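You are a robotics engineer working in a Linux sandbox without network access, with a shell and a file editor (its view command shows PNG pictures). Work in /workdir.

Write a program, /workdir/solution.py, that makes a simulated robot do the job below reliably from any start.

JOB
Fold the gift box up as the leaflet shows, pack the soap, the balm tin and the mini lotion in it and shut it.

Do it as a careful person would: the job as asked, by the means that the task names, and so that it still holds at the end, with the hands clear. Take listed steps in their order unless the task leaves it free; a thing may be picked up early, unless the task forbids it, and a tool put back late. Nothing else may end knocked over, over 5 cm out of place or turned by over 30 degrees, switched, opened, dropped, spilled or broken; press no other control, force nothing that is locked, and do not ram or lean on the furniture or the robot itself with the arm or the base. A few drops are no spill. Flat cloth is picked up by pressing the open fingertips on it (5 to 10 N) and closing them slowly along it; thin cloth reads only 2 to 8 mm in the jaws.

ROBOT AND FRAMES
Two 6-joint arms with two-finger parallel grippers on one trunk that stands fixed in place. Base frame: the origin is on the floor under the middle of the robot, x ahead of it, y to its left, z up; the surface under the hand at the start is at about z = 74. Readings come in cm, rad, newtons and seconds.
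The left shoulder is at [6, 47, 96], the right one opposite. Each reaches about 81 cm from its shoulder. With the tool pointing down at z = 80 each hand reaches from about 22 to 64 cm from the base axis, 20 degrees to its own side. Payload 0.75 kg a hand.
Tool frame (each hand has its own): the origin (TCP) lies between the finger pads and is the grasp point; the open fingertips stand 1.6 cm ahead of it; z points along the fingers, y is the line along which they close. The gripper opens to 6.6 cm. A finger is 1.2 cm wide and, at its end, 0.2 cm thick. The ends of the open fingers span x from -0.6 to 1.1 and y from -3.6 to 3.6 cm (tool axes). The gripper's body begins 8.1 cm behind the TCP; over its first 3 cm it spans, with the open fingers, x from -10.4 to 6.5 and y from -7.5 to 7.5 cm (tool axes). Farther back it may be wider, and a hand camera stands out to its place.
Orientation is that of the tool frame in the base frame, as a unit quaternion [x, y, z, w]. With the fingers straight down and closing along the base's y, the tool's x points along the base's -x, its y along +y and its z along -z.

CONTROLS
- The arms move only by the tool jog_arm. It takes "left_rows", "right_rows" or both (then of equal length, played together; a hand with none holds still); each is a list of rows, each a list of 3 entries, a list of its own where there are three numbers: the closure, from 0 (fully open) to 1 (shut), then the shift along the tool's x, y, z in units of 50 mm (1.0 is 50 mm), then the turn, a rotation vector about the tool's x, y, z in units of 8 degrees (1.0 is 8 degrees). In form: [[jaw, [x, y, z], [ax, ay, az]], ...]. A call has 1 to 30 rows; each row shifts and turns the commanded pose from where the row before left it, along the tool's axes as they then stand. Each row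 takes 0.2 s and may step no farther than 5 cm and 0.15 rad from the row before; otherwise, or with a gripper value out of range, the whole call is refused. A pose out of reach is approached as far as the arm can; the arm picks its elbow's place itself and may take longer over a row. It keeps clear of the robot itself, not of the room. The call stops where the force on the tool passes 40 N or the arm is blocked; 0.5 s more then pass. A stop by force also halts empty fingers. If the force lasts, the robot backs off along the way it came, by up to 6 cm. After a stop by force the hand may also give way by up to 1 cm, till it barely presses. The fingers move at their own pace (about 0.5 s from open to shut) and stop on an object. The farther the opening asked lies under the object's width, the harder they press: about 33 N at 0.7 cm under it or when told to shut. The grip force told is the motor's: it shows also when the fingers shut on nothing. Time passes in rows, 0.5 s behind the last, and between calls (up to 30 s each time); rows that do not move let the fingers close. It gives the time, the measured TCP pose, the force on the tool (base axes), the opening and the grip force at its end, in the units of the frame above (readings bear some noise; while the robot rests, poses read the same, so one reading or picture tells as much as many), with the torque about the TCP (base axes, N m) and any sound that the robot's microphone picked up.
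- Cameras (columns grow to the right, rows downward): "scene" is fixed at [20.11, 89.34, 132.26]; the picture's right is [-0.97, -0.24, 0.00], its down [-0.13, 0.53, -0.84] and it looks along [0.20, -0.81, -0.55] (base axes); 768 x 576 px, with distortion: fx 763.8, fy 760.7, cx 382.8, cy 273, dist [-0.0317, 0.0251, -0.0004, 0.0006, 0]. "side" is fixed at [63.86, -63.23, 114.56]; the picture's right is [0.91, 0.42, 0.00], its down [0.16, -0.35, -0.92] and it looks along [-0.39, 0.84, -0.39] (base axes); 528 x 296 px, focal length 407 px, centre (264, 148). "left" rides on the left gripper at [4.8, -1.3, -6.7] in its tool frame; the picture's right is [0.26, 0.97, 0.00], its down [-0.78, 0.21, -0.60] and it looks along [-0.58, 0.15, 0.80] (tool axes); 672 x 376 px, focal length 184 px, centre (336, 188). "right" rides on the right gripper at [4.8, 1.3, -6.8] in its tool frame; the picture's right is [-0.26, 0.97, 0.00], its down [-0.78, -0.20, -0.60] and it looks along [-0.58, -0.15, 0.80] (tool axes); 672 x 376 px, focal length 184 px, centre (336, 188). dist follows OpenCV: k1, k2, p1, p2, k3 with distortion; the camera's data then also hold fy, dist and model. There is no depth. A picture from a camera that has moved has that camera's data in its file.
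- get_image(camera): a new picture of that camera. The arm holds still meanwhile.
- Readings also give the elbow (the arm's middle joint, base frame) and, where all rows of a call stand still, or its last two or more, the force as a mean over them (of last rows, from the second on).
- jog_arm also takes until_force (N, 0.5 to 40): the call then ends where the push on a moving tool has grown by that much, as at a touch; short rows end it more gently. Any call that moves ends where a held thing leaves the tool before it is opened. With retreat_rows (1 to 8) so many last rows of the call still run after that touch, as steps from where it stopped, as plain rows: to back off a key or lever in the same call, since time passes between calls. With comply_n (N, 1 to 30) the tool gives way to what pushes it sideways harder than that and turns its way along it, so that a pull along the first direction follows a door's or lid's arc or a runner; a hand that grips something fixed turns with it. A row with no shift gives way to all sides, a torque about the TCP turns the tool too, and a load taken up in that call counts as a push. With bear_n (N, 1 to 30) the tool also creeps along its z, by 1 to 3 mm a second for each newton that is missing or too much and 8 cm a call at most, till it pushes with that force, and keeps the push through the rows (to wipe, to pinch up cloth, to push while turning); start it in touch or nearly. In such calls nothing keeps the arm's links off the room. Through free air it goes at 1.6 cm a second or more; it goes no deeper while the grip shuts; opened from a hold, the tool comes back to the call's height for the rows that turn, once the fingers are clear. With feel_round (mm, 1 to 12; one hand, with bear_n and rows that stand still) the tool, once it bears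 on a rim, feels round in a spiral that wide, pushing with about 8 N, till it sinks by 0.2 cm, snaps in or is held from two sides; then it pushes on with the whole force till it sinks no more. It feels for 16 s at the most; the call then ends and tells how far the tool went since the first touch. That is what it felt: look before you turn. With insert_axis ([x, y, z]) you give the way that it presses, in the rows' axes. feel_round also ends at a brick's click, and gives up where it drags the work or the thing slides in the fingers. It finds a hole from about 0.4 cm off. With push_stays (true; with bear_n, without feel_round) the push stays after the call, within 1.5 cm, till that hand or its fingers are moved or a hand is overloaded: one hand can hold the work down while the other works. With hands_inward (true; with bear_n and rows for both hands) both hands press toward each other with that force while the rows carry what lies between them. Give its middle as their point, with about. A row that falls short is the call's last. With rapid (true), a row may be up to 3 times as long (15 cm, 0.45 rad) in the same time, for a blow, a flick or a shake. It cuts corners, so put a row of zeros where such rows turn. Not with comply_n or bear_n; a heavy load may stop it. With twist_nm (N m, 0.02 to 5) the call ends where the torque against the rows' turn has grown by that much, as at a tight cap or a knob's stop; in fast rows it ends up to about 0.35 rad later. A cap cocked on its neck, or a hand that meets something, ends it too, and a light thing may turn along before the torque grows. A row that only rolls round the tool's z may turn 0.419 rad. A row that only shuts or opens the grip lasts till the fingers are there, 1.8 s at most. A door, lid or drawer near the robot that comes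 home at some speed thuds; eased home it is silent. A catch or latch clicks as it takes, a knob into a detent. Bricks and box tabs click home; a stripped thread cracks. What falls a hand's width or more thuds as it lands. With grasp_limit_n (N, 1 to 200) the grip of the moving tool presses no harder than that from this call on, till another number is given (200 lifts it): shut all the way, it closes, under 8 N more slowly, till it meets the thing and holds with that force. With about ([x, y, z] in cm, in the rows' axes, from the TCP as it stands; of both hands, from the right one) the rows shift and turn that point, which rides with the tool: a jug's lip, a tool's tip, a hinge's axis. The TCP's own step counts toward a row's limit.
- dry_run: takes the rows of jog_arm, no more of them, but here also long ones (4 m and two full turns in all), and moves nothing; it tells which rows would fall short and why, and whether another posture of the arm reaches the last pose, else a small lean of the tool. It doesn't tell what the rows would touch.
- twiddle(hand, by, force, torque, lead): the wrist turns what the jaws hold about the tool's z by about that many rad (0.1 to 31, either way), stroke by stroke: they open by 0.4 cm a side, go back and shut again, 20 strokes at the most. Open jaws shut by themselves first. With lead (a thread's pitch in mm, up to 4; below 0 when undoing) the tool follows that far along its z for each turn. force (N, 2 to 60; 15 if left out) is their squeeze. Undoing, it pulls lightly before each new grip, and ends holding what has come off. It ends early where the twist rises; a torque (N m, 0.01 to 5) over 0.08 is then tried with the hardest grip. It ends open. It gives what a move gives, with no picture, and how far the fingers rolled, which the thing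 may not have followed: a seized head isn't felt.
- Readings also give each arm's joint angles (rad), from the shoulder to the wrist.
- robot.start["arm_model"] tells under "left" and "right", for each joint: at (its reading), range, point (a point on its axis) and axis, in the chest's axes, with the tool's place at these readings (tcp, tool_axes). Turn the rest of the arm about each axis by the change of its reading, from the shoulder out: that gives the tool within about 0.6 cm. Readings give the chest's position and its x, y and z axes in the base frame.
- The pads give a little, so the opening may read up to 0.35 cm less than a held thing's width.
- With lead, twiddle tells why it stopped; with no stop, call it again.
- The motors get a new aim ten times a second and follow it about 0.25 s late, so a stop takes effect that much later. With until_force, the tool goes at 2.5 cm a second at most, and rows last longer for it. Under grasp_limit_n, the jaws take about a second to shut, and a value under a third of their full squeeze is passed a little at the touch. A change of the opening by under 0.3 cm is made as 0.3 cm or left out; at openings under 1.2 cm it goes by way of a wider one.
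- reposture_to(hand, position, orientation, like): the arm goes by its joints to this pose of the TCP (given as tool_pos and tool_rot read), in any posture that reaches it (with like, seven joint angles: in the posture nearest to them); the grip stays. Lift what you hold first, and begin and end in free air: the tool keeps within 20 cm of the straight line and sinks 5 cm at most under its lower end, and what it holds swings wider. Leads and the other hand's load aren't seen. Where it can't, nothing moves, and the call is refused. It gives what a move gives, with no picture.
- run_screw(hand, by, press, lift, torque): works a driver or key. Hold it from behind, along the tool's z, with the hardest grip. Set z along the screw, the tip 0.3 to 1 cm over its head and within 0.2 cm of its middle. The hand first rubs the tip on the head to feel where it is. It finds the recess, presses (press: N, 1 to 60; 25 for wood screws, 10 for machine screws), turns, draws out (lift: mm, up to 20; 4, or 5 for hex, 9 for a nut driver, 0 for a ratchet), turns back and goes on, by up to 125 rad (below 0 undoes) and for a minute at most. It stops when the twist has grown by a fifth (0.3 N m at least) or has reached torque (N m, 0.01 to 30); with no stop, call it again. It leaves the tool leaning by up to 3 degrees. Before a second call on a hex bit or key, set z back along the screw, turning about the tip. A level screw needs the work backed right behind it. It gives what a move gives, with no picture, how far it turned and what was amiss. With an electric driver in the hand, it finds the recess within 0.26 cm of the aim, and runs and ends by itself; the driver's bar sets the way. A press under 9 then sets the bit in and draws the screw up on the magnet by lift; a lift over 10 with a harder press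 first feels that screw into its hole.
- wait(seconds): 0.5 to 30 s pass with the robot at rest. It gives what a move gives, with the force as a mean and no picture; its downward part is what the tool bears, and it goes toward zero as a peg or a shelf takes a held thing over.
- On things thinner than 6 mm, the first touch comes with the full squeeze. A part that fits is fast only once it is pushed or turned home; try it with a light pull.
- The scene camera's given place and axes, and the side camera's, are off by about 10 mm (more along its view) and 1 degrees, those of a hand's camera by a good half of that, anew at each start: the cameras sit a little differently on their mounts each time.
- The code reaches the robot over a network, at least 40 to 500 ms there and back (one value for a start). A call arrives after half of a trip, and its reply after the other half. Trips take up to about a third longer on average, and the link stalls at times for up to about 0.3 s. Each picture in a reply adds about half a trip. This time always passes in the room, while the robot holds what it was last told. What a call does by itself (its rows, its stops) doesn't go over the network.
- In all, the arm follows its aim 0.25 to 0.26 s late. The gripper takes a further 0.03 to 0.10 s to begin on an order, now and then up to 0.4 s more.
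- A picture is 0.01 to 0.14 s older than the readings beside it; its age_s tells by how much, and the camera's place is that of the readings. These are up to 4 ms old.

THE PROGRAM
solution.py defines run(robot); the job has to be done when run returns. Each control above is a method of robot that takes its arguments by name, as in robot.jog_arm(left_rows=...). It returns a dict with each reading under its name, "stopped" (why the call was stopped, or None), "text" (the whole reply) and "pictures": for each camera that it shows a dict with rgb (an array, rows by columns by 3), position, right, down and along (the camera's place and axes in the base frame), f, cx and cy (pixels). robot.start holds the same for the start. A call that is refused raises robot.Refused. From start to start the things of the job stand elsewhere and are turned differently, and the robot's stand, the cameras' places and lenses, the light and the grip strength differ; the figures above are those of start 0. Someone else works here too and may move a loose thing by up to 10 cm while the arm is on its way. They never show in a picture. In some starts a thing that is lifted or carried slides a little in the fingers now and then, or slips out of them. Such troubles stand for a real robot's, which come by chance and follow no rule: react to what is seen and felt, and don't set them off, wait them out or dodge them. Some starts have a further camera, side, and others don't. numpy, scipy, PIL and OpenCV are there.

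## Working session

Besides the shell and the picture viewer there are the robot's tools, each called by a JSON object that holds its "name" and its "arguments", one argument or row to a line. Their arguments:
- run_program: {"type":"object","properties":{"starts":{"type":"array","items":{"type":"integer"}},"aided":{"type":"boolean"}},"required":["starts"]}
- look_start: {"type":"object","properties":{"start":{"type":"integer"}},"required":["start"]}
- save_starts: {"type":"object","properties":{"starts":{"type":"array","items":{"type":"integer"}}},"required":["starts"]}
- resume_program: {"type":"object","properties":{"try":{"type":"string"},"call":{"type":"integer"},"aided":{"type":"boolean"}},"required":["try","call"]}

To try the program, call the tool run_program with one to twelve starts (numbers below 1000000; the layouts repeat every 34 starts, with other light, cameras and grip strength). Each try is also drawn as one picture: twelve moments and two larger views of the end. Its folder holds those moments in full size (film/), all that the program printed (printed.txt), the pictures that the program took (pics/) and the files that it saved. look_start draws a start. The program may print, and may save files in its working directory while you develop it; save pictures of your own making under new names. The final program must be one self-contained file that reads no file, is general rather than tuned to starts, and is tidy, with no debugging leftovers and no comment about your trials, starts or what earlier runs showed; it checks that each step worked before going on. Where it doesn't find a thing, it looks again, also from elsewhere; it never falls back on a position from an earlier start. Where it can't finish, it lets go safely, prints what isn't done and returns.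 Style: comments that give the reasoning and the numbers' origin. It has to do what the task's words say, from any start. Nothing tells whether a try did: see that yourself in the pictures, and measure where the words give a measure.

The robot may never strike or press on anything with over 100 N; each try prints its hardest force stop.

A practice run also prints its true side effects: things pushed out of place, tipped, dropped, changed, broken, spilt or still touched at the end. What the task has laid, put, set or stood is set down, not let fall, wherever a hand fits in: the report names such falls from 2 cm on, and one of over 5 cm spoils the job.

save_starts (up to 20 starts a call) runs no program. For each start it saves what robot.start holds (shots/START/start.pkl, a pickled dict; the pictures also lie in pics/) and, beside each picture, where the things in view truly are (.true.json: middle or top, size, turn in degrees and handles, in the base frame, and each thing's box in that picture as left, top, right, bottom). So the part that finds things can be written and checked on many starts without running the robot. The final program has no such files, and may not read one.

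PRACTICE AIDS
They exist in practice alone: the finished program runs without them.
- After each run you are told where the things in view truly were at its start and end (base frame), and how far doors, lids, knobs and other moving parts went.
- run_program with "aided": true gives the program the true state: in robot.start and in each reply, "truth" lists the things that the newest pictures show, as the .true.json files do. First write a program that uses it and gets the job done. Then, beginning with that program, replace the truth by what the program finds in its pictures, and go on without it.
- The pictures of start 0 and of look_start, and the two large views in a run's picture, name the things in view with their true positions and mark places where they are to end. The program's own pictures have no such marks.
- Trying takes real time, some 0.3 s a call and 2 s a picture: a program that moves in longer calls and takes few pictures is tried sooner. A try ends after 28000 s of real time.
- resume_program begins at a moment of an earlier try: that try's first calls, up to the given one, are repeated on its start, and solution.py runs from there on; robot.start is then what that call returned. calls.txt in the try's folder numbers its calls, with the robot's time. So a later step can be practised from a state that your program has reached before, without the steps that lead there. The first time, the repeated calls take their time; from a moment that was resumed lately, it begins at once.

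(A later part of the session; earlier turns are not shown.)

```bash
cd /workdir && cat src/1_base.py src/2_vision.py
```

```text
"""Fold the gift box as its leaflet shows, pack the soap, the tin and the lotion, and shut the lid.

Units are cm, N and degrees; joint angles are in rad. Most moves are given in the box frame: origin on the table
under the middle of the box's floor, X along the front wall away from the robot, Y toward the lid, Z up.

Three facts shape the work:
- The hands are read some degrees off, so both arms are first calibrated against the blank's known outline.
- A crease gives elastically for about 12 degrees and then keeps only 0.55 to 0.6 of the angle it was held at,
  so whatever is to stand square is bent to about 145 degrees and held there for a while.
- The card is light and slides, so one hand holds it while the other folds.
"""
import contextlib
import itertools
import math

import cv2
import numpy as np
from scipy.ndimage import uniform_filter
from scipy.spatial import ConvexHull
from scipy.spatial.transform import Rotation

TABLE = 74.0            # height of the table, from the task
BOARD = TABLE + 0.8     # top of the board that the goods lie on
EX, EY, EZ = np.eye(3)


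class Stuck(Exception):
    """A step can't be done."""


class Bumped(Exception):
    """A move was cut short: by force, by a slip, or at the end of an arm's reach."""


# ---------------------------------------------------------------------------------------------- geometry

def V(*numbers):
    return np.array(numbers, float)


def norm(v):
    return float(np.linalg.norm(v))


def unit(v):
    return np.asarray(v, float) / norm(v)


def cosd(angle):
    return math.cos(math.radians(angle))


def sind(angle):
    return math.sin(math.radians(angle))


def between(low, high):
    """Angles to try for a crease: close enough together for the edge fit to take over."""
    return range(low, high + 1, 4)


def turn(rotvec):
    return cv2.Rodrigues(np.asarray(rotvec, float))[0]


def rot(axis, angle):
    return turn(unit(axis) * math.radians(angle))


def rz(angle):
    return rot(EZ, angle)


def frame(z, x):
    """The tool orientation whose fingers point along z and whose x lies nearest to the given one."""
    z = unit(z)
    x = unit(x - z * (x @ z))
    return np.column_stack([x, np.cross(z, x), z])


def lean(toward_x, toward_y, x=-EY):
    """Fingers down, the wrist leaning by these angles. By default the jaws close along X."""
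    return frame(-V(math.tan(math.radians(toward_x)), math.tan(math.radians(toward_y)), 1), x)


DOWN = frame(-EZ, -EX)      # fingers straight down, jaws along Y
TIP = V(0.25, 0, 1.6)       # middle of the fingertips' edge in the tool frame, from the task
OPEN = 6.6                  # the widest opening


def lowest_tip(R, side=None, opening=0.0):
    """The lower corner of a leaning fingertip, which is 1.2 wide: of the finger on the given side, if open."""
    y = 0 if side is None else np.sign(R[:, 1] @ side) * opening / 2
    return V(TIP[0] + 0.6 * np.clip(-5 * R[2, 0], -1, 1), y, TIP[2])


# -------------------------------------------------------------------------------------------- kinematics
# Lengths and axes are those of robot.start["arm_model"]; of the seven joints that are read, the third is fixed.

SHOULDER = {'left': V(6, 47, 96), 'right': V(6, -47, 96)}
JOINT_SIGNS = {'left': V(-1, 1, 1, -1, 1, -1), 'right': np.ones(6)}
UPPER_ARM, ELBOW_SKEW = math.hypot(30, 6), math.atan2(6, 30)
FOREARM, HAND = 30.0, 19.98
FLANGE = V([0, 0, 1], [0, 1, 0], [-1, 0, 0])


def joints(hand, reply):
    return V(*reply[hand + '_joint angles'])[[0, 1, 3, 4, 5, 6]] * JOINT_SIGNS[hand]


def forward(hand, q):
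    """The TCP's place and orientation, and its Jacobian (shift over turn)."""
    shoulder = turn(EZ * q[0])
    elbow = SHOULDER[hand] + shoulder @ V(math.sin(q[1] + ELBOW_SKEW), 0, math.cos(q[1] + ELBOW_SKEW)) * UPPER_ARM
    fore = shoulder @ turn(EY * (q[1] + q[2] - math.pi / 2))
    wrist = elbow + FOREARM * fore[:, 0]
    rolled = fore @ turn(EX * q[3])
    bent = rolled @ turn(EY * q[4])
    R = bent @ turn(EX * q[5]) @ FLANGE
    p = wrist + HAND * R[:, 2]
    axes = V(EZ, shoulder[:, 1], shoulder[:, 1], fore[:, 0], rolled[:, 1], bent[:, 0])
    points = V(SHOULDER[hand], SHOULDER[hand], elbow, wrist, wrist, wrist)
    return p, R, np.c_[np.cross(axes, p - points), axes].T


def inverse(hand, p, R):
    """The joints for a TCP pose, elbow up and wrist bent down; None if it is out of reach."""
    wrist = p - HAND * R[:, 2] - SHOULDER[hand]
    d = norm(wrist)
    if d > UPPER_ARM + FOREARM - 1e-3:
        return None
    q0 = math.atan2(wrist[1], wrist[0])
    q1 = math.acos(wrist[2] / d) - math.acos((UPPER_ARM**2 + d * d - FOREARM**2) / (2 * UPPER_ARM * d)) - ELBOW_SKEW
    q2 = math.pi - math.acos((UPPER_ARM**2 + FOREARM**2 - d * d) / (2 * UPPER_ARM * FOREARM)) + ELBOW_SKEW
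    M = (turn(EZ * q0) @ turn(EY * (q1 + q2 - math.pi / 2))).T @ R @ FLANGE.T
    return V(q0, q1, q2, math.atan2(M[1, 0], -M[2, 0]), math.acos(np.clip(M[0, 0], -1, 1)),
             math.atan2(M[0, 1], M[0, 2]))


# ---------------------------------------------------------------------------------------------- the card
# Measured on the flat blank, in the box frame. The ears hang on the side walls, the wings and the flap on the lid.

CARD = 0.27                         # thickness
HALF_X, HALF_Y = 8.65, 6.9          # the floor's creases
SIDE, EAR_Y = 4.76, 6.57            # height of a side wall; where its ears hinge
FRONT, TOP = 4.82, 0.68             # height of the front wall; width of its top
BACK, LID, WING_X = 4.81, 12.79, 8.17   # height of the back wall; depth and half width of the lid
SIDES = {'far': 1, 'near': -1}      # the sign of X


def cut_blank():
    """Per panel: its parent, a point of its crease, the axis that it folds up about, and its outline."""
    def both(points):
        return points + [(-x, y) for x, y in points[::-1]]

    panels = {
        'floor': (None, None, None, both([(HALF_X, -HALF_Y), (HALF_X, HALF_Y)])),
        'front_wall': ('floor', -EY * HALF_Y, -EX, both([(8.6, -6.9), (8.6, -11.72)])),
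        'wall_top': ('front_wall', -EY * 11.72, -EX, both([(8.4, -11.72), (8.4, -12.4)])),
        'inner_wall': ('wall_top', -EY * 12.4, -EX, both([(8.35, -12.4), (8.05, -16.9)])),
        'back_wall': ('floor', EY * HALF_Y, EX, both([(8.5, 6.9), (8.5, 11.71)])),
        'lid': ('back_wall', EY * 11.71, EX, both([(WING_X, 11.71), (WING_X, 24.5)])),
        'flap': ('lid', EY * 24.5, EX, both([(7.66, 24.5), (6.46, 28.34)]))}
    for end, s in SIDES.items():
        for name, parent, point, axis, outline in (
                ('side', 'floor', EX * s * HALF_X, -EY * s,
                 [(8.65, -6.57), (13.41, -6.57), (13.41, 6.57), (8.65, 6.57)]),
                ('front_ear', end + '_side', -EY * EAR_Y, -EX,
                 [(8.88, -6.57), (13.2, -6.57), (13.2, -10.7), (12.25, -12.45), (8.88, -12.45)]),
                ('back_ear', end + '_side', EY * EAR_Y, EX,
                 [(8.88, 6.57), (13.2, 6.57), (13.2, 10.2), (12.2, 12.05), (8.88, 12.05)]),
                ('wing', 'lid', EX * s * WING_X, -EY * s,
                 [(8.17, 12.36), (9.3, 12.7), (10.2, 13.55), (11.17, 14.88), (12.1, 16.7), (12.1, 22.27),
                  (8.17, 23.65)])):
            panels[f'{end}_{name}'] = (parent, point, axis, [(s * x, y) for x, y in outline])
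    return {name: (*hinge, np.c_[outline, np.zeros(len(outline))]) for name, (*hinge, outline) in panels.items()}


PANELS = cut_blank()
CREASES = list(PANELS)[1:]


def hangs_on(panel, crease):
    return panel is not None and (panel == crease or hangs_on(PANELS[panel][0], crease))


def edges_of(outline):
    """Start, end and outward normal of each edge of a convex outline."""
    for a, b in zip(outline, np.roll(outline, -1, 0)):
        out = np.cross(unit(b - a), EZ)
        yield a, b, out * np.sign(out @ (a - outline.mean(0)))


FENCES = [V(*[(*out, out @ a) for a, _, out in edges_of(outline)]) for *_, outline in PANELS.values()]


def within(k, points):
    """Which of these points of the flat blank lie on panel k."""
    return (points @ FENCES[k][:, :3].T < FENCES[k][:, 3]).all(1)


def sample_rims():
    """A point every 0.45 cm round each panel: its panel, its place, the edge's direction and outward normal."""
    rows = [(k, *(a + (b - a) * u), *unit(b - a), *out)
            for k, (*_, outline) in enumerate(PANELS.values()) for a, b, out in edges_of(outline)
            for n in [int(norm(b - a) / 0.45)] for u in (np.arange(n) + 0.5) / n]
    rows = V(*rows)
    return rows[:, 0].astype(int), rows[:, 1:4], rows[:, 4:7], rows[:, 7:]


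OWNER, RIM, ALONG, OUTWARD = sample_rims()
IS_CUT = ~np.any([within(k, RIM + 0.03 * OUTWARD) for k in range(len(PANELS))], 0)     # else it is a crease
MOVES_WITH = np.array([[hangs_on(panel, crease) for crease in CREASES] for panel in PANELS])[OWNER]


def fold_up(origin, B, angles):
    """Per panel the rotation and shift that take the flat blank's middle plane into the base frame."""
    poses = {'floor': (B, origin + B[:, 2] * CARD / 2)}
    for name, angle in zip(CREASES, angles):
        parent, point, axis, _ = PANELS[name]
        R, t = poses[parent]
        Q = rot(axis, angle)
        poses[name] = (R @ Q, t + R @ (point - Q @ point))
    return poses


def slabs(poses):
    """The corners of both faces of each panel."""
    return [np.r_[PANELS[name][3] - EZ * CARD / 2, PANELS[name][3] + EZ * CARD / 2] @ R.T + t
            for name, (R, t) in poses.items()]


# -------------------------------------------------------------------------------------------- seeing the card

def camera(picture):
    """A picture with its camera's place p, its axes R, and the colour measures that tell card from the rest."""
    u, _, v = np.linalg.svd(np.column_stack([picture['right'], picture['down'], picture['along']]))
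    r, g, b = np.moveaxis(picture['rgb'].astype(np.float32), -1, 0)
    # The card's redness is 0.3 or more in any light; table, board and cut edges stay under 0.15.
    return dict(picture, p=V(*picture['position']), R=u @ v, tone=np.dstack([r - g, (r - g) / (r + g + b + 12), g]))


def project(cam, points):
    d = (points - cam['p']) @ cam['R']
    z = np.maximum(d[..., 2], 0.3)
    x, y = d[..., 0] / z, d[..., 1] / z
    if 'dist' in cam:
        k1, k2, p1, p2, k3 = cam['dist']
        r = np.minimum(x * x + y * y, 1)
        g = 1 + k1 * r + k2 * r**2 + k3 * r**3
        x, y = x * g + 2 * p1 * x * y + p2 * (r + 2 * x * x), y * g + p1 * (r + 2 * y * y) + 2 * p2 * x * y
    return np.stack([cam['cx'] + cam['f'] * x, cam['cy'] + cam.get('fy', cam['f']) * y], -1)


def top_view(cam, image, centre, span, step):
    """The image as seen from straight above on the level plane through centre, and each cell's place."""
    ticks = np.arange(-int(span / step), int(span / step) + 1) * step
    x, y = np.meshgrid(ticks, ticks)
    cells = centre + np.dstack([x, y, 0 * x])
    return cv2.remap(image, project(cam, cells).astype(np.float32), None, cv2.INTER_LINEAR), cells


def is_red(tone):
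    return tone[..., 1] > 0.2


def is_backdrop(tone):
    """Neither card nor the robot, which is dark and may hide card."""
    return (tone[..., 1] < 0.12) & (tone[..., 2] > 45)


def is_table(tone):
    return (tone[..., 1] < -0.015) & (tone[..., 2] > 45)


def fill(mask, corners):
    cv2.fillConvexPoly(mask, cv2.convexHull((corners.clip(-8e3, 8e3) * 4).astype(np.int32)), 1, shift=2)


def silhouette(cam, poses):
    mask = np.zeros(cam['rgb'].shape[:2], np.uint8)
    for corners in slabs(poses):
        if ((corners - cam['p']) @ cam['R'][:, 2]).min() < 1:       # keep what lies before the lens
            corners = np.linspace(corners, np.roll(corners, -1, 0), 12).reshape(-1, 3)
            corners = corners[(corners - cam['p']) @ cam['R'][:, 2] > 1]
        if len(corners) > 2:
            fill(mask, project(cam, corners))
    return mask


def unhidden(cam, poses, points):
    """Which points have no card before them; the last 0.4 cm are their own panel."""
    clear = np.ones(len(points), bool)
    for k, (R, t) in enumerate(poses.values()):
        eye = (cam['p'] - t) @ R
        rays = (points - cam['p']) @ R
        share = -eye[2] / (rays[:, 2] + 1e-9)
        before = (share > 0) & ((1 - share) * np.linalg.norm(rays, axis=1) > 0.4)
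        clear &= ~(before & within(k, eye + rays * share[:, None]))
    return clear


def expected_edges(cam, poses, clearance):
    """The rim points that should show: as the border of the red, or as a brown cut edge with red on both sides.

    Gives their indices, places, pixels, the outward normals in the picture, and which are of the second kind.
    """
    Rs, shifts = (V(*part)[OWNER] for part in zip(*poses.values()))
    rim, along, outward = (np.einsum('nij,nj->ni', Rs, v) for v in (RIM, ALONG, OUTWARD))
    points = rim + shifts
    uv = project(cam, points)
    normal = (project(cam, points + 0.05 * along) - uv)[:, ::-1] * (1, -1)
    normal /= np.linalg.norm(normal, axis=1, keepdims=True) + 1e-9

    def across(shift):
        return ((project(cam, points + shift) - uv) * normal).sum(1)

    normal *= np.sign(across(0.05 * outward))[:, None]
    face, to_eye = Rs[:, :, 2] * CARD / 2, cam['p'] - points
    half_width = across(face)
    mask = silhouette(cam, poses)
    size = np.array(mask.shape[::-1])

    def covered(pixels):
        at = np.rint(uv + normal * (np.abs(half_width) + abs(pixels))[:, None] * np.sign(pixels)).astype(int)
        return mask[tuple(at.clip(0, size - 1).T[::-1])] > 0

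    in_view = (-to_eye @ cam['R'][:, 2] > 3) & (uv > 5).all(1) & (uv < size - 6).all(1)
    border = in_view & ~(covered(2.2) | covered(4) | covered(max(4, clearance)))
    line = (in_view & IS_CUT & ((outward * to_eye).sum(1) > 0) & (np.abs(half_width) > 0.45)
            & covered(3) & covered(-3) & unhidden(cam, poses, points))
    # At a cut edge the red ends with the face that is in sight, at a crease with the outer one.
    side = np.where(IS_CUT, np.sign((face * to_eye).sum(1)), np.sign(half_width)) * border
    i = np.flatnonzero(border | line)
    points = (points + face * side[:, None])[i]
    return i, points, project(cam, points), normal[i], line[i]


def across_edges(cam, uv, normal, steps):
    """The picture's tone at these steps along each normal."""
    at = (uv[:, None] + steps[None, :, None] * normal[:, None]).astype(np.float32)
    return cv2.remap(cam['tone'], at, None, cv2.INTER_LINEAR, borderMode=cv2.BORDER_REPLICATE)


def find_edges(cam, uv, normal, line, reach):
    """Search the picture along each normal: how many pixels off the edge truly lies, and whether it was found."""
    steps = np.arange(-reach - 3, reach + 4.0)
    tone = across_edges(cam, uv, normal, steps)
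    excess, red = tone[..., 0], tone[..., 1]
    step = (excess[:, 2:-4] - excess[:, 4:-2]) / 6 * (
        is_red(tone[:, :-6]) & is_backdrop(tone[:, 6:]) & (red[:, 5:-1] < 0.14))
    dip = (np.minimum(red[:, :-6], red[:, 6:]) - red[:, 3:-3]) / 0.07 * (is_red(tone[:, :-6]) & is_red(tone[:, 6:]))
    strength = np.where(line[:, None], dip, step) * np.exp(-0.5 * (steps[3:-3] / reach) ** 2)
< truncated lines 354-482 >
...              (R, t), (_, point, axis, _) = poses[crease], PANELS[crease]
                J[:, self.FOLD + k] = MOVES_WITH[i, k] * np.radians(np.cross(points - t - R @ point, slope) @ R @ axis)
            J, step, noise = J[:, free], np.zeros(len(free)), max(0.5, reach / 4)
            for _ in range(5):                  # least squares, with outliers weighted down
                weight = 1 / (1 + ((off - J @ step) / (1.5 * noise)) ** 2) / (2 * noise) ** 2
                H = J.T @ (J * weight[:, None]) + prior
                step = np.linalg.solve(H, J.T @ (weight * off) - prior @ (x - self.x)[free])
            x[free] += step
        agree = np.abs(off - J @ step) < 1
        borne_out, belied = evidence(self.corrected(cam, x)[0], self.poses(x))
        least_share, most_belied = (0.45, 0.7) if rough else (0.6, 0.35)
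        if agree.sum() < 40 or agree.mean() < least_share or belied > most_belied * borne_out:
            return False
        self.x = x
        self.P[np.ix_(free, free)] = np.linalg.inv(H)
        return True

    def misfit(self, cam, x):
        """A point for each edge point that is belied, and for each 0.5 square cm of red or table out of place.

        Those borne out count for less, since one edge of the picture may bear out several of the model.
        """
        poses, tone = self.poses(x), cam['tone']
        wrong = np.where(silhouette(cam, poses), is_table(tone), is_red(tone) & (tone[..., 0] > 12)).sum()
        borne_out, belied = evidence(cam, poses)
        return belied - 0.3 * borne_out + wrong * (norm(self.box()[0] - cam['p']) / cam['f']) ** 2 / 0.5

    def sweep(self, cams, creases, choices):
        """Set a crease, or several that go together, to the choice of angles that explains the pictures best."""
        creases, x = np.atleast_1d(creases), self.x.copy()
        k = [self.FOLD + CREASES.index(crease) for crease in creases]
        costs = [sum(self.misfit(cam, x) for cam in cams) + 0.05 * norm(x[k] - self.x[k]) for x[k] in choices]
        for crease, angle in zip(creases, np.atleast_1d(choices[np.argmin(costs)])):
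            self.folded(crease, angle, 4)

    def explain(self, cams, doubts, wide):
        """Fit the model to all pictures, with the doubtful creases looked for over their spans.

        Rough rounds come first: a crease is judged well only once the box itself is in place. Creases that go
        together change the whole shape, so they are chosen from the outset.
        """
        x, P = self.x.copy(), self.P.copy()
        shapes = {creases: choices for creases, choices in doubts.items() if isinstance(creases, tuple)}
        for rough, sought in ((True, shapes), (True, doubts), (False, doubts)):
            self.P, fitted = P.copy(), False
            for creases, choices in sought.items():
                self.sweep(cams, creases, choices)
            for cam in cams:
                fitted |= self.fit(cam, self.WIDE[1:] if wide and not fitted else self.NEAR, rough)
            wide &= not fitted
        if not fitted:
            self.x, self.P = x, P
        return fitted

    def find_box(self, cam, span, swing):
        """Slide and turn the card's outline over the red on the table, this far from where it is thought to be."""
        step, middle = 0.5, V(*self.box()[0][:2], TABLE + CARD)
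        tone, cells = top_view(cam, cam['tone'], middle, span + 30, step)
        votes = is_red(tone).astype(np.float32) - is_backdrop(tone)
        x, best = self.x.copy(), (0.4, None, None)      # 0.4: the least share of the outline that has to show
        for yaw in self.yaw + np.arange(-swing, swing, 3):
            x[self.BOX + 5] = math.radians(yaw)
            shape = np.zeros((161, 161), np.uint8)
            for corners in slabs(self.poses(x)):
                rays = corners - cam['p']
                shadow = cam['p'] + rays * (middle[2] - cam['p'][2]) / rays[:, 2:]
                fill(shape, (shadow - middle)[:, :2] / step + 80)
            kernel = (2.0 * shape - cv2.dilate(shape, np.ones((7, 7)))) / shape.sum()
            score = cv2.filter2D(votes, -1, kernel, borderType=cv2.BORDER_CONSTANT)
            score[np.abs(cells - middle).max(-1) > span] = 0
            if score.max() > best[0]:
                best = score.max(), cells.reshape(-1, 3)[score.argmax()], yaw
        if best[1] is not None:
            self.put(*best[1:])
            self.moved(3, 6)
        return best[1] is not None


# ------------------------------------------------------------------------------------------- seeing the goods
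# Per thing: length, width and height, and a drawing of its top as layers (from, to, width, colour) along its
# length. A layer without width is a disc.

GOODS = {
    'soap': ((7.5, 4.8, 2.2), [(-3.65, 3.65, 4.6, (178, 142, 150)), (-2.75, 2.75, 3.35, (207, 199, 175))]),
    'tin': ((4.9, 4.9, 2.0), [(0, 2.35, 0, (150, 152, 135)), (0, 1.87, 0, (58, 86, 65))]),
    'lotion': ((10.1, 3.8, 2.2), [(-4.95, 3, 3.6, (195, 120, 62)), (3, 5, 3.4, (214, 202, 177)),
                                  (-3.85, 2.3, 2.7, (216, 206, 182)), (-0.8, 0, 1.4, (217, 168, 120))])}
SYMMETRY = {'lotion': 360, 'tin': 1, 'soap': 180}       # degrees after which the top looks the same


def tints(rgb):
    """Brightness and two hues as logarithms, so that light and colour cast only add a constant."""
    r, g, b = np.moveaxis(np.log(rgb.astype(np.float32) + 12), -1, 0)
    return np.dstack([(r + g + b) / 3, 2 * (r - g), 2 * (b - g)])


def drawing(name, yaw, step):
    """The top's tints, slightly blurred as a camera shows them, and weights that cover the top alone."""
    size, layers = GOODS[name]
    n = int(0.56 * size[0] / step)
    x, y = np.meshgrid(*[np.arange(-3 * n - 1, 3 * n + 2) * step / 3] * 2)
    u, v = x * cosd(yaw) + y * sind(yaw), y * cosd(yaw) - x * sind(yaw)
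    rgba = np.zeros((*x.shape, 4), np.float32)
    for a, b, width, colour in layers:
        rgba[(u > a) & (u < b) & (abs(v) < width / 2) if width else np.hypot(u, v) < b] = (*colour, 1)
    rgba = cv2.resize(rgba, (2 * n + 1, 2 * n + 1), interpolation=cv2.INTER_AREA)
    soft, top = cv2.GaussianBlur(rgba, (0, 0), 0.14 / step), (rgba[..., 3] > 0.6).astype(np.float32)
    return tints(soft[..., :3] / np.maximum(soft[..., 3:], 0.01)), top / top.sum()


def match(cam, name, centre, span, step, yaws):
    """The best correlation of the drawing with the picture, less tolls for the wrong hue and for what is hidden.

    Gives the score, the place and the yaw. What is nearly black is a finger, or lies outside the picture.
    """
    blur = 0.08 * cam['f'] / norm(centre - cam['p'])        # the drawings leave out print finer than 2 mm
    rgb, cells = top_view(cam, cv2.GaussianBlur(cam['rgb'], (0, 0), blur), centre, span + 6, step)
    shown = cv2.erode((rgb.max(2) > 42).astype(np.float32), np.ones((2 * int(0.3 / step) + 1,) * 2))
    seen, best = np.moveaxis(tints(rgb), -1, 0) * shown, (-9, centre, 0)
    for yaw in yaws:
        drawn, weights = drawing(name, yaw, step)
        drawn = np.moveaxis(drawn, -1, 0)
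        share = np.maximum(cv2.filter2D(shown, -1, weights), 0.01)

        def mean(image, pattern=1):
            return cv2.filter2D(image, -1, weights * pattern) / share

        level, due = V(*map(mean, seen)), V(*(mean(shown, tint) for tint in drawn))
        contrast = np.maximum(mean((seen**2).sum(0)) - (level**2).sum(0), 0)
        own = np.maximum(mean(shown, (drawn**2).sum(0)) - (due**2).sum(0), 1e-3)
        shared = sum(map(mean, seen, drawn)) - (level * due).sum(0)
        score = shared / np.sqrt(own * (contrast + 0.05 * own)) - 0.4 * ((level - due)[1:] ** 2).sum(0)
        score -= 0.5 * (1 - share)
        score[(np.abs(cells - centre).max(-1) > span) | (share < 0.6)] = -9
        if score.max() > best[0]:
            best = score.max(), cells.reshape(-1, 3)[score.argmax()], yaw
    return best


def find_good(cam, name, around, span, least=0.55):
    """The point under a thing's middle and its heading, if it lies within span of a point at that height; else None.

    A top in full view scores about 0.8, one in the hand's shadow 0.5 or more, anything else under 0.5.
    """
    height = EZ * GOODS[name][0][2]
    _, top, yaw = match(cam, name, around + height, span, 0.3, range(0, SYMMETRY[name], 10))
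    score, top, yaw = match(cam, name, top, 0.6, 0.1, yaw + np.arange(-7.5, 8, 1.5))
    return (top - height, yaw) if score > least else None


def find_lying(cam, name, around, span):
    """The same for a thing that may lie on the board, the table or the box's floor: the colour round it tells."""
    found = (find_good(cam, name, V(*around[:2], BOARD), span) or find_good(cam, name, V(*around[:2], TABLE), span))
    if found:
        (length, width, _), (under, yaw) = GOODS[name][0], found
        tone, cells = top_view(cam, cam['tone'], V(*under[:2], TABLE), 8, 0.25)
        gap = (np.abs((cells - under) @ rz(yaw))[..., :2] - (length / 2, width / 2)).max(-1)
        tone = tone[(gap > 0.5) & (gap < 2)]
        red, table, other = is_red(tone).sum(), is_table(tone).sum(), is_backdrop(tone).sum()
        z = TABLE + CARD if red > other else TABLE if table > 0.55 * other else BOARD
        found = find_good(cam, name, V(*under[:2], z), 2) or found
    return found


# A thing that has slipped out of the hand may lie on any face, or aslant. It is then known by its colours alone.
BACKDROPS = V((112, 131, 111), (170, 145, 105), (150, 50, 42))      # table, board and card in the drawings' light
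ROUNDNESS = {'soap': (12, 12), 'tin': (2, 12), 'lotion': (6, 5)}    # of outline and edge: 2 is round, more is square


def skin(name):
    """A thing as a rounded block, in small facets: their middles, and their normals times their areas."""
    half, (plan, edge) = V(*GOODS[name][0]) / 2, ROUNDNESS[name]
    ticks = np.linspace(-1, 1, 7)
    points = V(*(p for p in itertools.product(ticks, ticks, ticks[::2]) if np.abs(p).max() == 1))
    size = np.linalg.norm(np.c_[np.linalg.norm(points[:, :2], plan, axis=1), points[:, 2]], edge, axis=1)
    hull = ConvexHull(points / size[:, None] * half)
    a, b, c = hull.points[hull.simplices.T]
    return (a + b + c) / 3, hull.equations[:, :3] * np.linalg.norm(np.cross(b - a, c - a), axis=1)[:, None] / 2


def others_in_view(cams, name, around):
    """Points round each of the other things that lie label up near by."""
    for other in GOODS.keys() - {name}:
        if found := next(filter(None, (find_lying(cam, other, around, 15) for cam in cams[::2])), None):
            yield found[0] + EZ * GOODS[other][0][2] / 2 + 1.12 * skin(other)[0] @ rz(found[1]).T


def votes(cam, name, poses, others, points):
    """What a picture says of each point: 1 for the thing's hues, less than 0 for others, 0 if it may be hidden."""
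    backdrops, own = tints(BACKDROPS[None])[0], tints(V(*(layer[3] for layer in GOODS[name][1]))[None])[0]
    seen, table = tints(cv2.GaussianBlur(cam['rgb'], (0, 0), 0.7)), is_table(cam['tone'])
    if table.sum() > 2000:      # the table's known colour takes out the light and the colour cast
        seen += backdrops[0] - np.median(seen[table], 0)
    seen[..., 1] = np.maximum(seen[..., 1], own[:, 1].min() if name == 'tin' else -9)       # a deeper green is green
    near, other = (np.min([np.linalg.norm((seen - tint)[..., 1:], axis=2) for tint in palette], 0)
                   for palette in (own, backdrops))
    other[cv2.erode(silhouette(cam, poses), np.ones((5, 5))) > 0] = 1       # before the card, little is mistaken
    # The tin mirrors what is round it, so a foreign hue tells less against it.
    vote = np.clip((np.minimum(other, 0.4) - near) / 0.1, -0.5 if name == 'tin' else -2, 1).astype(np.float32)
    redness = cam['tone'][..., 1]
    vote[(seen[..., 0] < backdrops[0, 0] - 0.6) & (redness > -0.08) & (redness < 0.2)] = 0      # the robot
    taken = np.zeros(vote.shape, np.uint8)
    for hull in others:
        fill(taken, project(cam, hull))
    _, patch, stats, _ = cv2.connectedComponentsWithStats((vote > 0).astype(np.uint8))
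    too_wide = stats[:, cv2.CC_STAT_AREA] > (12 * cam['f'] / norm(points.mean((0, 1)) - cam['p'])) ** 2
    vote[(vote > 0) & (too_wide[patch] | (taken > 0))] = 0      # the room's floor and the labels are much like the tin
    said = cv2.remap(vote, project(cam, points).astype(np.float32), None, cv2.INTER_LINEAR)
    return said * unhidden(cam, poses, points.reshape(-1, 3)).reshape(said.shape)


def find_body(cams, name, poses, around, span, level=False):
    """The pose in which a thing's outlines take in most votes: their mean, its middle, and its axes, longest first.

    The best of many random poses are varied ever more finely. If level, it lies flat at around's height.
    The mean is 0.55 to 0.95 where the thing is and under 0.35 elsewhere; for the tin, 0.25 to 0.85 and under 0.1.
    """
    (facets, normals), (length, _, height), step = skin(name), GOODS[name][0], 0.25
    ticks = np.arange(-span - length / 2, span + length / 2, step)
    heights = around[2] + np.arange(-0.5, 2.8, step) if level else TABLE + np.arange(-0.5, 11, step)
    cells = np.stack(np.meshgrid(around[0] + ticks, around[1] + ticks, heights, indexing='ij'), -1)
    others = [] if level else list(others_in_view(cams, name, around))
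    said = np.stack([votes(cam, name, poses, others, cells.reshape(len(ticks), -1, 3)) for cam in cams], -1)
    said = said.reshape(*cells.shape[:3], -1)
    said[[0, -1]] = said[:, [0, -1]] = said[:, :, [0, -1]] = -2
    said[cells[..., 0] > 58] = -2           # at the end of the reach the leaflet's white passes for a label
    sights, rng = V(*(unit(cam['p'] - around) for cam in cams)), np.random.default_rng(0)
    shift, spin = (V(1, 1, 0), EZ) if level else np.ones((2, 3))
    likely = np.maximum(uniform_filter(said.mean(-1), 6), 0).ravel() ** 4 + 1e-12
    middles = cells.reshape(-1, 3)[rng.choice(len(likely), 4000, p=likely / likely.sum())]
    middles = middles * shift + (around + EZ * height / 2) * (1 - shift)
    axes = Rotation.from_rotvec(rng.normal(0, 1.5, middles.shape) * spin)
    for spread in 0.8 ** np.arange(14):
        Rs = axes.as_matrix()
        at = np.rint((middles[:, None] + facets @ Rs.swapaxes(1, 2) - cells[0, 0, 0]) / step).astype(int)
        areas = np.maximum(normals @ (sights @ Rs).swapaxes(1, 2), 0)
        scores = (said[tuple(np.moveaxis(at.clip(0, np.subtract(cells.shape[:3], 1)), -1, 0))] * areas).sum((1, 2))
        best = np.argsort(-scores + 1e3 * (middles[:, 2] > TABLE + 6.5))[:100]      # nothing holds it higher up
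        body = scores[best[0]] / areas[best[0]].sum(), middles[best[0]], Rs[best[0]]
        kin = np.repeat(best, 12)
        noise = rng.normal(0, spread, (2, len(kin), 3)) * (np.arange(len(kin)) % 12 > 0)[:, None]
        middles, axes = middles[kin] + 0.7 * shift * noise[0], Rotation.from_rotvec(0.3 * spin * noise[1]) * axes[kin]
    return body
```

```bash
cd /workdir && sed -n 120,255p src/2_vision.py
```

```text
    dip = (np.minimum(red[:, :-6], red[:, 6:]) - red[:, 3:-3]) / 0.07 * (is_red(tone[:, :-6]) & is_red(tone[:, 6:]))
    strength = np.where(line[:, None], dip, step) * np.exp(-0.5 * (steps[3:-3] / reach) ** 2)
    best, row = strength.argmax(1), np.arange(len(uv))[:, None]
    window = best[:, None] + np.arange(7)
    excess, red = excess[row, window], red[row, window]
    fall = np.maximum(excess[:, :-1] - excess[:, 1:], 0)
    depth = np.maximum(red[:, [0, 6]].min(1, keepdims=True) - red, 0)
    fine = np.where(line, depth @ np.arange(-3, 4) / (depth.sum(1) + 1e-6),
                    fall @ np.arange(-2.5, 3) / (fall.sum(1) + 1e-6))
    return steps[best + 3] + fine, strength.max(1) > 1


def evidence(cam, poses):
    """How many of the expected edge points the picture bears out, and how many it belies with even red or table."""
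    _, _, uv, normal, line = expected_edges(cam, poses, 3)
    if not len(uv):
        return 0, 0
    found, tone = find_edges(cam, uv, normal, line, 3)[1], across_edges(cam, uv, normal, np.arange(-3, 4.0))
    return found.sum(), (~found & (is_red(tone).all(1) | is_table(tone).all(1))).sum()


class World:
    """A Kalman estimate of all that the pictures tell, as one vector x with covariance P.

    Per arm: 6 joint offsets, a shift, and 6 errors of the camera's mount. Then the scene camera's 6 errors, the
    box (place, tilt, heading), the angles of the 14 creases, and 6 errors of the present picture alone.
    """
    AT = {'left': 0, 'right': 15, 'scene': 30}
    BOX, FOLD, OWN = 36, 42, 56
    NEAR, WIDE = (14, 9, 6, 4, 3, 2), (50, 36, 24, 16, 10, 6, 4, 3, 2)      # pixels searched, round by round

    def __init__(self, start):
        self.mount = {}
        for hand in SHOULDER:
            cam = camera(start['pictures'][hand])
            p, R, _ = forward(hand, joints(hand, start))
            self.mount[hand] = (cam['p'] - p) @ R, R.T @ cam['R']
        self.forget()

    def forget(self):
        # Spreads as the task gives them: a hand is 2 to 6 degrees off, the scene camera 1 cm and 1 degree, a
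        # hand's camera half of that.
        arm = np.r_[np.radians([1.5, 1.2, 1.5, 3.5, 2, 2.5]), 0.25, 0.25, 0.4, [0.45] * 3, [0.009] * 3]
        spread = np.r_[arm, arm, [1.2] * 3, [0.015] * 3, 3, 3, 0.02, 0.001, 0.001, 0.1, [0.1] * 14, [1] * 6]
        self.x, self.P = np.zeros(len(spread)), np.diag(spread**2)
        self.put((42, 10, TABLE), 0)        # the middle of the reach, where the search begins
        self.calibrating = True

    def box(self, x=None):
        """The box frame's origin and axes."""
        b = (self.x if x is None else x)[self.BOX:self.FOLD]
        return b[:3].copy(), turn((b[3], b[4], 0)) @ turn(EZ * b[5])

    @property
    def yaw(self):
        return math.degrees(self.x[self.BOX + 5])

    def poses(self, x):
        return fold_up(*self.box(x), x[self.FOLD:self.OWN])

    def angle(self, crease):
        return self.x[self.FOLD + CREASES.index(crease)]

    def doubt(self, first, spreads):
        for i, spread in enumerate(spreads, first):
            self.P[i, :] = self.P[:, i] = 0
            self.P[i, i] = spread**2

    def folded(self, crease, angle, spread):
        self.x[self.FOLD + CREASES.index(crease)] = angle
        self.doubt(self.FOLD + CREASES.index(crease), [spread])

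    def put(self, origin, yaw, tilt=0):
        self.x[self.BOX:self.FOLD] = *origin, *np.radians([tilt * cosd(yaw), tilt * sind(yaw), yaw])

    def moved(self, cm, degrees, held=False):
        """A box in a pinch may stand 3 mm and 2 degrees off what is meant; a free one lies flat."""
        if not held:
            self.put((*self.box()[0][:2], TABLE), self.yaw)
        self.doubt(self.BOX, (cm, cm, *((0.25, 0.03, 0.03) if held else (0.02, 0.001, 0.001)), math.radians(degrees)))

    def corrected(self, cam, x):
        """The camera where x puts it, and how its place and turn depend on x."""
        name = cam['name']
        i = self.AT[name]
        A = np.zeros((6, len(x)))
        A[:, self.OWN:] = np.eye(6)
        if name == 'scene':
            p, R = cam['told'][0] + x[i:i + 3], turn(x[i + 3:i + 6]) @ cam['told'][1]
            A[:, i:i + 6] = np.eye(6)
        else:
            tcp, tool, J = forward(name, cam['told'] + x[i:i + 6])
            offset, axes = self.mount[name]
            lever = tool @ (offset + x[i + 9:i + 12])
            p, R = tcp + x[i + 6:i + 9] + lever, tool @ turn(x[i + 12:i + 15]) @ axes
            J[:3] += np.cross(J[3:].T, lever).T
            A[:, i:i + 6], A[:3, i + 6:i + 9], A[:3, i + 9:i + 12], A[3:, i + 12:i + 15] = J, np.eye(3), tool, tool
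        return dict(cam, p=p + x[self.OWN:self.OWN + 3], R=turn(x[self.OWN + 3:]) @ R), A

    def view(self, name, reply):
        cam = camera(reply['pictures'][name])
        told = cam['p'], cam['R']
        if name != 'scene':         # a hand camera's place stands for the joint readings of that moment
            offset, axes = self.mount[name]
            tool = cam['R'] @ axes.T
            told = inverse(name, cam['p'] - tool @ offset, tool)
        self.x[self.OWN:] = 0
        return self.corrected(dict(cam, name=name, told=told), self.x)[0]

    def fit(self, cam, reaches=NEAR, rough=False):
        """Pull the model's edges onto the picture's. Nothing is changed unless they then agree."""
        self.x[self.OWN:] = 0
        self.doubt(self.OWN, np.repeat([0.07, 0.002], 3) * (0.3 if cam['name'] == 'scene' else 1))
        free = np.arange(0 if self.calibrating else self.BOX, len(self.x))
        prior, x = np.linalg.inv(self.P[np.ix_(free, free)]), self.x.copy()
        for reach in reaches:
            cam, A = self.corrected(cam, x)
            poses = self.poses(x)
            i, points, uv, normal, line = expected_edges(cam, poses, 0.6 * reach)
            if len(i) < 20:
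                return False
            off, found = find_edges(cam, uv, normal, line, reach)
            found &= ~line | (reach < 10)       # thin lines are too alike for a wide search
            if found.sum() < 20:
                return False
            i, points, uv, normal, off = (a[found] for a in (i, points, uv, normal, off))
            slope = np.stack([((project(cam, points + 0.01 * e) - uv) * normal).sum(1) / 0.01 for e in np.eye(3)], 1)
            J = -np.c_[slope, np.cross(points - cam['p'], slope)] @ A
            J[:, self.BOX:self.FOLD] = np.c_[slope, np.cross(points - self.box(x)[0], slope)]
            for k, crease in enumerate(CREASES):
                (R, t), (_, point, axis, _) = poses[crease], PANELS[crease]
                J[:, self.FOLD + k] = MOVES_WITH[i, k] * np.radians(np.cross(points - t - R @ point, slope) @ R @ axis)
            J, step, noise = J[:, free], np.zeros(len(free)), max(0.5, reach / 4)
            for _ in range(5):                  # least squares, with outliers weighted down
                weight = 1 / (1 + ((off - J @ step) / (1.5 * noise)) ** 2) / (2 * noise) ** 2
                H = J.T @ (J * weight[:, None]) + prior
```

```bash
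cd /workdir && cat src/3_moving.py
```

```text
# ------------------------------------------------------------------------------------------------ moving

class Arm:
    """Turns true poses and wished-for forces into rows for jog_arm.

    The joints are springs with friction. Each is commanded beyond its goal: by its sag, by its friction in the
    direction it last moved, by what it missed at its last rest in free air, and by the twist that makes the force.
    """
    FRICTION = V(0.0028, 0.013, 0.007, 0.0045, 0.003, 0.0055)       # rad, from the lag of the joint readings
    STIFFNESS = V(88, 250, 220, 50, 80, 15)                         # N m per rad, from their lag under load
    SHOULDER_END = 1.21                                             # rad, just short of the second joint's range

    def __init__(self, hand, reply, world):
        self.hand, self.world = hand, world
        self.tip, self.missed = TIP, np.zeros(6)
        self.read(reply)
        self.opening = min(self.width, OPEN)
        self.restart(self.q + self.sag(self.q))

    def read(self, reply):
        self.q, self.width = joints(self.hand, reply), reply[self.hand + '_gripper_width']
        self.posture = reply[self.hand + '_joint angles']

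    def restart(self, command, play=0):
        """Drop what is queued and go on from where the arm is, with this as the robot's present command."""
        self.rows, self.play, self.force = [], play + np.zeros(6), np.zeros(3)
        self.meant, self.command, self.sent = self.q, command, command

    def sag(self, q):
        """Gravity's share of the lag; at the shoulder it grows as the upper arm leans out."""
        return self.missed + V(0, -0.0062 - 0.028 * math.sin(q[1] + ELBOW_SKEW), -0.0065, 0, -0.003, 0)

    def errors(self):
        i = World.AT[self.hand]
        return self.world.x[i:i + 6], self.world.x[i + 6:i + 9]

    def pose(self, q):
        """The TCP's true place and orientation at these joint readings."""
        offsets, shift = self.errors()
        p, R, _ = forward(self.hand, q + offsets)
        return p + shift, R

    def solve(self, point, R, tip=TIP):
        offsets, shift = self.errors()
        q = inverse(self.hand, point - R @ tip - shift, R)
        if q is None:
            raise Bumped(f'the {self.hand} hand falls short')
        return q - offsets

    def reaches(self, point, R):
        """With room to spare to the ends of the joints' ranges, and with the wrist not straight."""
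        try:
            q = self.solve(point, R)
        except Bumped:
            return False
        return q[1] < 1.18 and q[2] < 2.85 and 0.3 < q[4] < 2.05 and abs(q[[3, 5]]).max() < 2.8

    def aim(self, q):
        """Queue the rows to the joints q, each with the command that it leaves."""
        self.play = np.clip(self.play + (q - self.meant) / 0.002, -1, 1)
        _, R, J = forward(self.hand, q)
        free = q + self.sag(q) + self.FRICTION * self.play
        twist = J.T @ np.r_[self.force, np.cross(R @ self.tip, self.force)] / 100 / self.STIFFNESS
        if twist[1] > 0:        # far out, the arm presses only as hard as the shoulder's range allows
            twist *= np.clip((self.SHOULDER_END - free[1]) / twist[1], 0, 1)
        for n in itertools.count(1):
            commands = np.linspace(self.command, free + twist, n + 1)
            poses = [forward(self.hand, command) for command in commands]
            steps = V(*[((p1 - p0) @ R0, Rotation.from_matrix(R0.T @ R1).as_rotvec())
                        for (p0, R0, _), (p1, R1, _) in zip(poses, poses[1:])])
            if (np.linalg.norm(steps, axis=2) < (4.9, 0.148)).all():        # a row's limits are 5 cm and 0.15 rad
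                break
        self.meant, self.command = q, commands[-1]
        self.rows += [([self.closure(), (shift / 5).tolist(), (np.degrees(w) / 8).tolist()], command)
                      for (shift, w), command in zip(steps, commands[1:])]

    def closure(self):
        return float(np.clip(1 - self.opening / OPEN, 0, 1))

    def take(self, n):
        """The next n rows off the queue, filled up with rows that stand still."""
        rows = []
        for row, self.sent in self.rows[:n]:
            rows.append(row)
        del self.rows[:n]
        return rows + (n - len(rows)) * [[self.closure(), [0, 0, 0], [0, 0, 0]]]

    def line(self, point, R, tip, force, opening=None, n=None, step=2.5):
        """Straight to the point, with the orientation, the force and the opening blended along the way."""
        p, R0 = self.pose(self.meant)
        start, force0, opening0, self.tip = p + R0 @ tip, self.force, self.opening, tip
        w = Rotation.from_matrix(R0.T @ R).as_rotvec()
        n = n or max(1, math.ceil(max(norm(point - start) / step, norm(w) / 0.13, norm(force - force0) / 5)))
        for u in np.arange(1, n + 1) / n:
            self.force = force0 + (force - force0) * u
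            self.opening = opening0 if opening is None else opening0 + (opening - opening0) * u
            self.aim(self.solve(start + (point - start) * u, R0 @ turn(w * u), tip))

    def travel(self, point, R, tip=TIP, opening=None, pace=1):
        """By the joints, so that the wrist never winds up, but not sinking under the straight line."""
        q0, q1 = self.meant, self.solve(point, R, tip)
        p, R0 = self.pose(q0)
        start, self.tip, self.force = p + R0 @ tip, tip, np.zeros(3)
        self.opening = self.opening if opening is None else opening
        n = int(max(norm(point - start) / 4, abs(q1 - q0).max() / 0.14) / pace) + 1
        for u in np.arange(1, n + 1) / n:
            q = q0 + (q1 - q0) * u
            p, R = self.pose(q)
            sunk = (start + (point - start) * u - p - R @ tip)[2]
            q[1] -= max(sunk, 0) / norm((p - SHOULDER[self.hand])[:2])
            self.aim(q)

    def settle(self):
        """At rest in free air, what is left of the error is taken off all later commands."""
        if norm(self.pose(self.q)[0] - self.pose(self.meant)[0]) > 2.2:     # more than sag and friction explain
            raise Bumped(f'the {self.hand} hand is held up')
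        self.missed += (self.meant - self.q) * np.where(abs(self.play) > 0.9, 1, 0.5)


class Hands:
    """Both arms and the cameras. Points, orientations and forces are in the box frame (origin, axes B)."""

    def __init__(self, robot):
        self.robot, self.world = robot, World(robot.start)
        self.left, self.right = self.arms = [Arm(hand, robot.start, self.world) for hand in SHOULDER]
        self.origin, self.B = self.world.box()
        self.cameras = ['scene', 'left']        # those that the box is followed with
        self.pinching = None        # the arm that has the box by a wall
        self.doubts = {}            # the creases being worked, each with the angles that it may stand at
        self.clicks = 0             # of tabs going home, as heard so far
        self.last_known = {}        # per thing, where it was last seen or held

    def base(self, point):
        return self.origin + self.B @ point

    def local(self, point):
        return (point - self.origin) @ self.B

    def at(self, arm, tip=None, measured=False):
        """Where a point of the tool is meant to be once the queued rows have run, or where it is now."""
        p, R = arm.pose(arm.q if measured else arm.meant)
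        return self.local(p + R @ (arm.tip if tip is None else tip))

    def attitude(self, arm):
        return self.B.T @ arm.pose(arm.meant)[1]

    def to(self, arm, point=None, R=None, tip=None, force=(0, 0, 0), **how):
        """Queue a straight move; what is left out stays as it is, but for the force."""
        tip = arm.tip if tip is None else tip
        arm.line(self.base(self.at(arm, tip) if point is None else point),
                 self.B @ (self.attitude(arm) if R is None else R), tip, self.B @ force, **how)

    def go(self, settle=False, **options):
        """Play the queued rows of both arms together."""
        moving = [arm for arm in self.arms if arm.rows]
        while any(arm.rows for arm in moving):
            n = min(30, max(len(arm.rows) for arm in moving))
            reply = self.robot.jog_arm(**{arm.hand + '_rows': arm.take(n) for arm in moving}, **options)
            self.clicks += reply['text'].count('click')
            for arm in self.arms:
                arm.read(reply)
                if reply['stopped']:        # the robot then takes the measured poses of both arms as its commands
                    arm.restart(arm.q)
            if reply['stopped'] or 'out of reach' in reply['text']:
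                raise Bumped(reply['stopped'] or 'out of reach')
        for arm in moving * settle:
            arm.settle()

    def up(self, arm, z=9):
        """Queue a lift to the height z, drawing in if need be. A push is eased off first, or it drags the card."""
        if arm.force.any():
            self.to(arm, tip=TIP)
            self.to(arm, self.at(arm) + EZ * 0.4, n=2)
        point, R = self.at(arm, TIP), self.B @ self.attitude(arm)
        if point[2] < z:
            point[2] = z
            wrist = self.base(point) - R @ (TIP + HAND * EZ) - SHOULDER[arm.hand]
            spare = math.sqrt(59**2 - wrist[2]**2) - norm(wrist[:2])        # the arm is 60.6 long up to the wrist
            self.to(arm, point + min(spare, 0) * unit(wrist * (1, 1, 0)) @ self.B, tip=TIP)

    def over(self, arm, point, R, tip=TIP, opening=None, z=9):
        """Go to a point from above, by way of the height z; the last 1.5 cm with the error just measured."""
        self.up(arm, z)
        x, y, _ = self.at(arm, TIP)
        if arm is self.left and x * point[0] < -9 and min(y, point[1]) < 4:
            arm.travel(self.base((0, 6, z)), self.B @ R, tip, opening)      # round the right hand
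        arm.travel(self.base((*point[:2], max(z, point[2] + 1.5))), self.B @ R, tip, opening)
        for above in (1.5, 0):
            self.to(arm, point + EZ * above)
            self.go(settle=True)

    def hold(self, arm, x, y, R, force):
        """Press the card on the table with the shut fingers, unless they do so already."""
        if not arm.force.any() or norm(self.at(arm)[:2] - (x, y)) > 1.5:
            self.over(arm, (x, y, 1.1), R, lowest_tip(R), 0)
            self.to(arm, (x, y, CARD), force=-EZ * force)
            self.go()

    def release(self, arm, opening=2.6, z=9, back=5):
        """Queue: open the fingers a little and draw them out along their own length."""
        self.to(arm, opening=max(opening, arm.opening), n=3)
        self.to(arm, self.at(arm) - back * self.attitude(arm)[:, 2])
        self.up(arm, z)
        if arm is self.pinching:
            self.pinching = None
            self.world.moved(1, 3)
            self.origin, self.B = self.world.box()

    def park(self, arm, z=12):
        """Up and aside, out of the other hand's way and the scene camera's view of the box."""
        self.up(arm, z)
        arm.travel(V(32, 40 if arm is self.left else -22, 98), DOWN)
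        self.go(settle=True)

    def rebase(self, arm):
        """Rows only add to the robot's command, which is unknown at first and after a stop: give it a whole pose."""
        arm.missed = np.zeros(6)
        command = arm.q + arm.sag(arm.q) + arm.FRICTION * arm.play
        p, R, _ = forward(arm.hand, command)
        with contextlib.suppress(self.robot.Refused):       # then the readings are all there is to go by
            arm.read(self.robot.reposture_to(hand=arm.hand, position=p.tolist(), like=list(arm.posture),
                                             orientation=Rotation.from_matrix(R).as_quat().tolist()))
        arm.restart(command, arm.play)

    def let_go(self):
        """After a mishap the hands open and leave: the higher one first, while the other keeps the card down."""
        for arm in self.arms:
            arm.restart(arm.sent)
        for arm in sorted(self.arms, key=lambda arm: -self.at(arm, TIP)[2]):
            z = 20 if arm is self.left else 12
            for _ in range(3):
                try:
                    self.to(arm, opening=min(arm.width + 1.5, OPEN), n=3)
                    self.go(grasp_limit_n=200)
                    self.release(arm, z=z, back=5 * (self.at(arm)[2] < z))
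                    self.go()
                    self.rebase(arm)
                    break
                except Bumped:
                    arm.restart(arm.sent)

    # ---------------------------------------------------------------------------------------------- looking

    def picture(self, name):
        return self.world.view(name, self.robot.get_image(camera=name))

    def overlook(self, x=0):
        """The left hand high over the box, from where it sees all of it."""
        self.up(self.left, 22)
        self.left.travel(self.origin + rz(self.world.yaw) @ V(x, 12, 25), rz(self.world.yaw) @ lean(0, 22), TIP, OPEN)
        self.go(settle=True)

    def glance(self, cm, degrees, doubts, lost=False):
        """Fit the model to new pictures, given how far the box may have moved. Tells whether they fitted."""
        world, cams = self.world, [self.picture(name) for name in self.cameras]
        if self.at(self.left)[2] > 20:      # the better view comes first: from there the hand sees all of the box
            cams.reverse()
        world.moved(cm, degrees, held=self.pinching is not None)
        fitted = world.explain(cams, doubts, lost and any(world.find_box(cam, 15, 45) for cam in cams) or cm > 1)
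        if fitted:
            self.origin, self.B = world.box()
        return fitted

    def look(self, cm=0.5, degrees=2, **rests):
        """See how the box stands; rests are the angles to try for further creases than those being worked.

        If nothing fits, an arm may hide it. Else someone has moved it: the hands clear the view and it is searched for.
        """
        doubts, busy = {**rests, **self.doubts}, [arm for arm in self.arms if arm.force.any() or arm is self.pinching]
        if self.glance(cm, degrees, doubts):
            return
        if self.left not in busy:
            self.overlook(-3)
            if self.glance(cm, degrees, doubts):
                return
        for aside in (0, -8, 6):
            self.let_go()
            self.park(self.right)
            self.overlook(aside)
            if self.glance(cm, degrees, doubts, lost=True):
                if busy:
                    raise Bumped('the hands had to let go')
                return
        raise Stuck('the box is not to be seen')

    # Fingertip places, leans and headings that spread over the postures used later, clear of all that is on the table.
    SURVEY = {
        'left': [(40, 20, 90, 0, 0, 180), (44, 16, 82, 10, 25, 270), (32, 14, 84, -7, 36, 270),
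                 (34, 20, 81, 0, 30, 180), (38, 30, 84, 0, 20, 90), (48, 18, 84, -15, -10, 20),
                 (42, 32, 82, 15, -10, 90), (48, 24, 82, -20, 0, 180)],
        'right': [(36, 0, 90, 0, -15, 180), (40, 8, 82, -25, -30, 200), (38, 10, 82, -15, -42, 270),
                  (42, 6, 86, -5, -40, 270), (30, 4, 81, 12, -25, 270), (36, 6, 84, -15, -25, 100),
                  (40, 4, 84, -30, -10, 180), (32, 8, 82, 0, -35, 180)]}

    def calibrate(self, arm):
        """Look at the flat blank from each survey pose, and tell whether most of the pictures fitted."""
        good = 0
        for x, y, z, lean_x, lean_y, heading in self.SURVEY[arm.hand]:
            arm.travel(V(x, y, z), lean(lean_x, lean_y, rz(heading) @ EX), TIP, OPEN)
            self.go(settle=True)
            good += self.world.fit(self.picture(arm.hand), World.WIDE[0 if good < 3 else 3:])
        self.park(arm)
        return good >= 6

    def sight_blank(self, arm, y):
        """A first fit, by the scene camera or, since an arm may stand in its way, by a hand from over the table."""
        self.world.forget()
        if arm:
            arm.travel(V(36, y, 101), lean(-12, 0, -EX), TIP, OPEN)
            self.go(settle=True)
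        cam = self.picture(arm.hand if arm else 'scene')
        seen = self.world.find_box(cam, 35, 180) and self.world.fit(cam, World.WIDE[1:])
        self.origin, self.B = self.world.box()
        if arm:
            self.park(arm)
        return seen

    def survey(self):
        """Find the blank and learn the errors of arms and cameras; anew if it hasn't lain still meanwhile."""
        world = self.world
        for arm in (self.right, self.left):
            self.rebase(arm)
            self.park(arm)
        for eye in ((None, 0), (self.left, 14), (self.right, 0), (self.left, 26), (None, 0)):
            if self.sight_blank(*eye) and all(self.calibrate(arm) for arm in self.arms):
                if not world.fit(self.picture('scene'), World.WIDE[2:] if eye[0] else World.NEAR):
                    if not eye[0]:
                        continue
                    self.cameras = ['right', 'left']        # the scene camera sees too little of the box
                world.calibrating = False
                self.origin, self.B = world.box()
                return
        raise Stuck('the blank is not to be seen')
```

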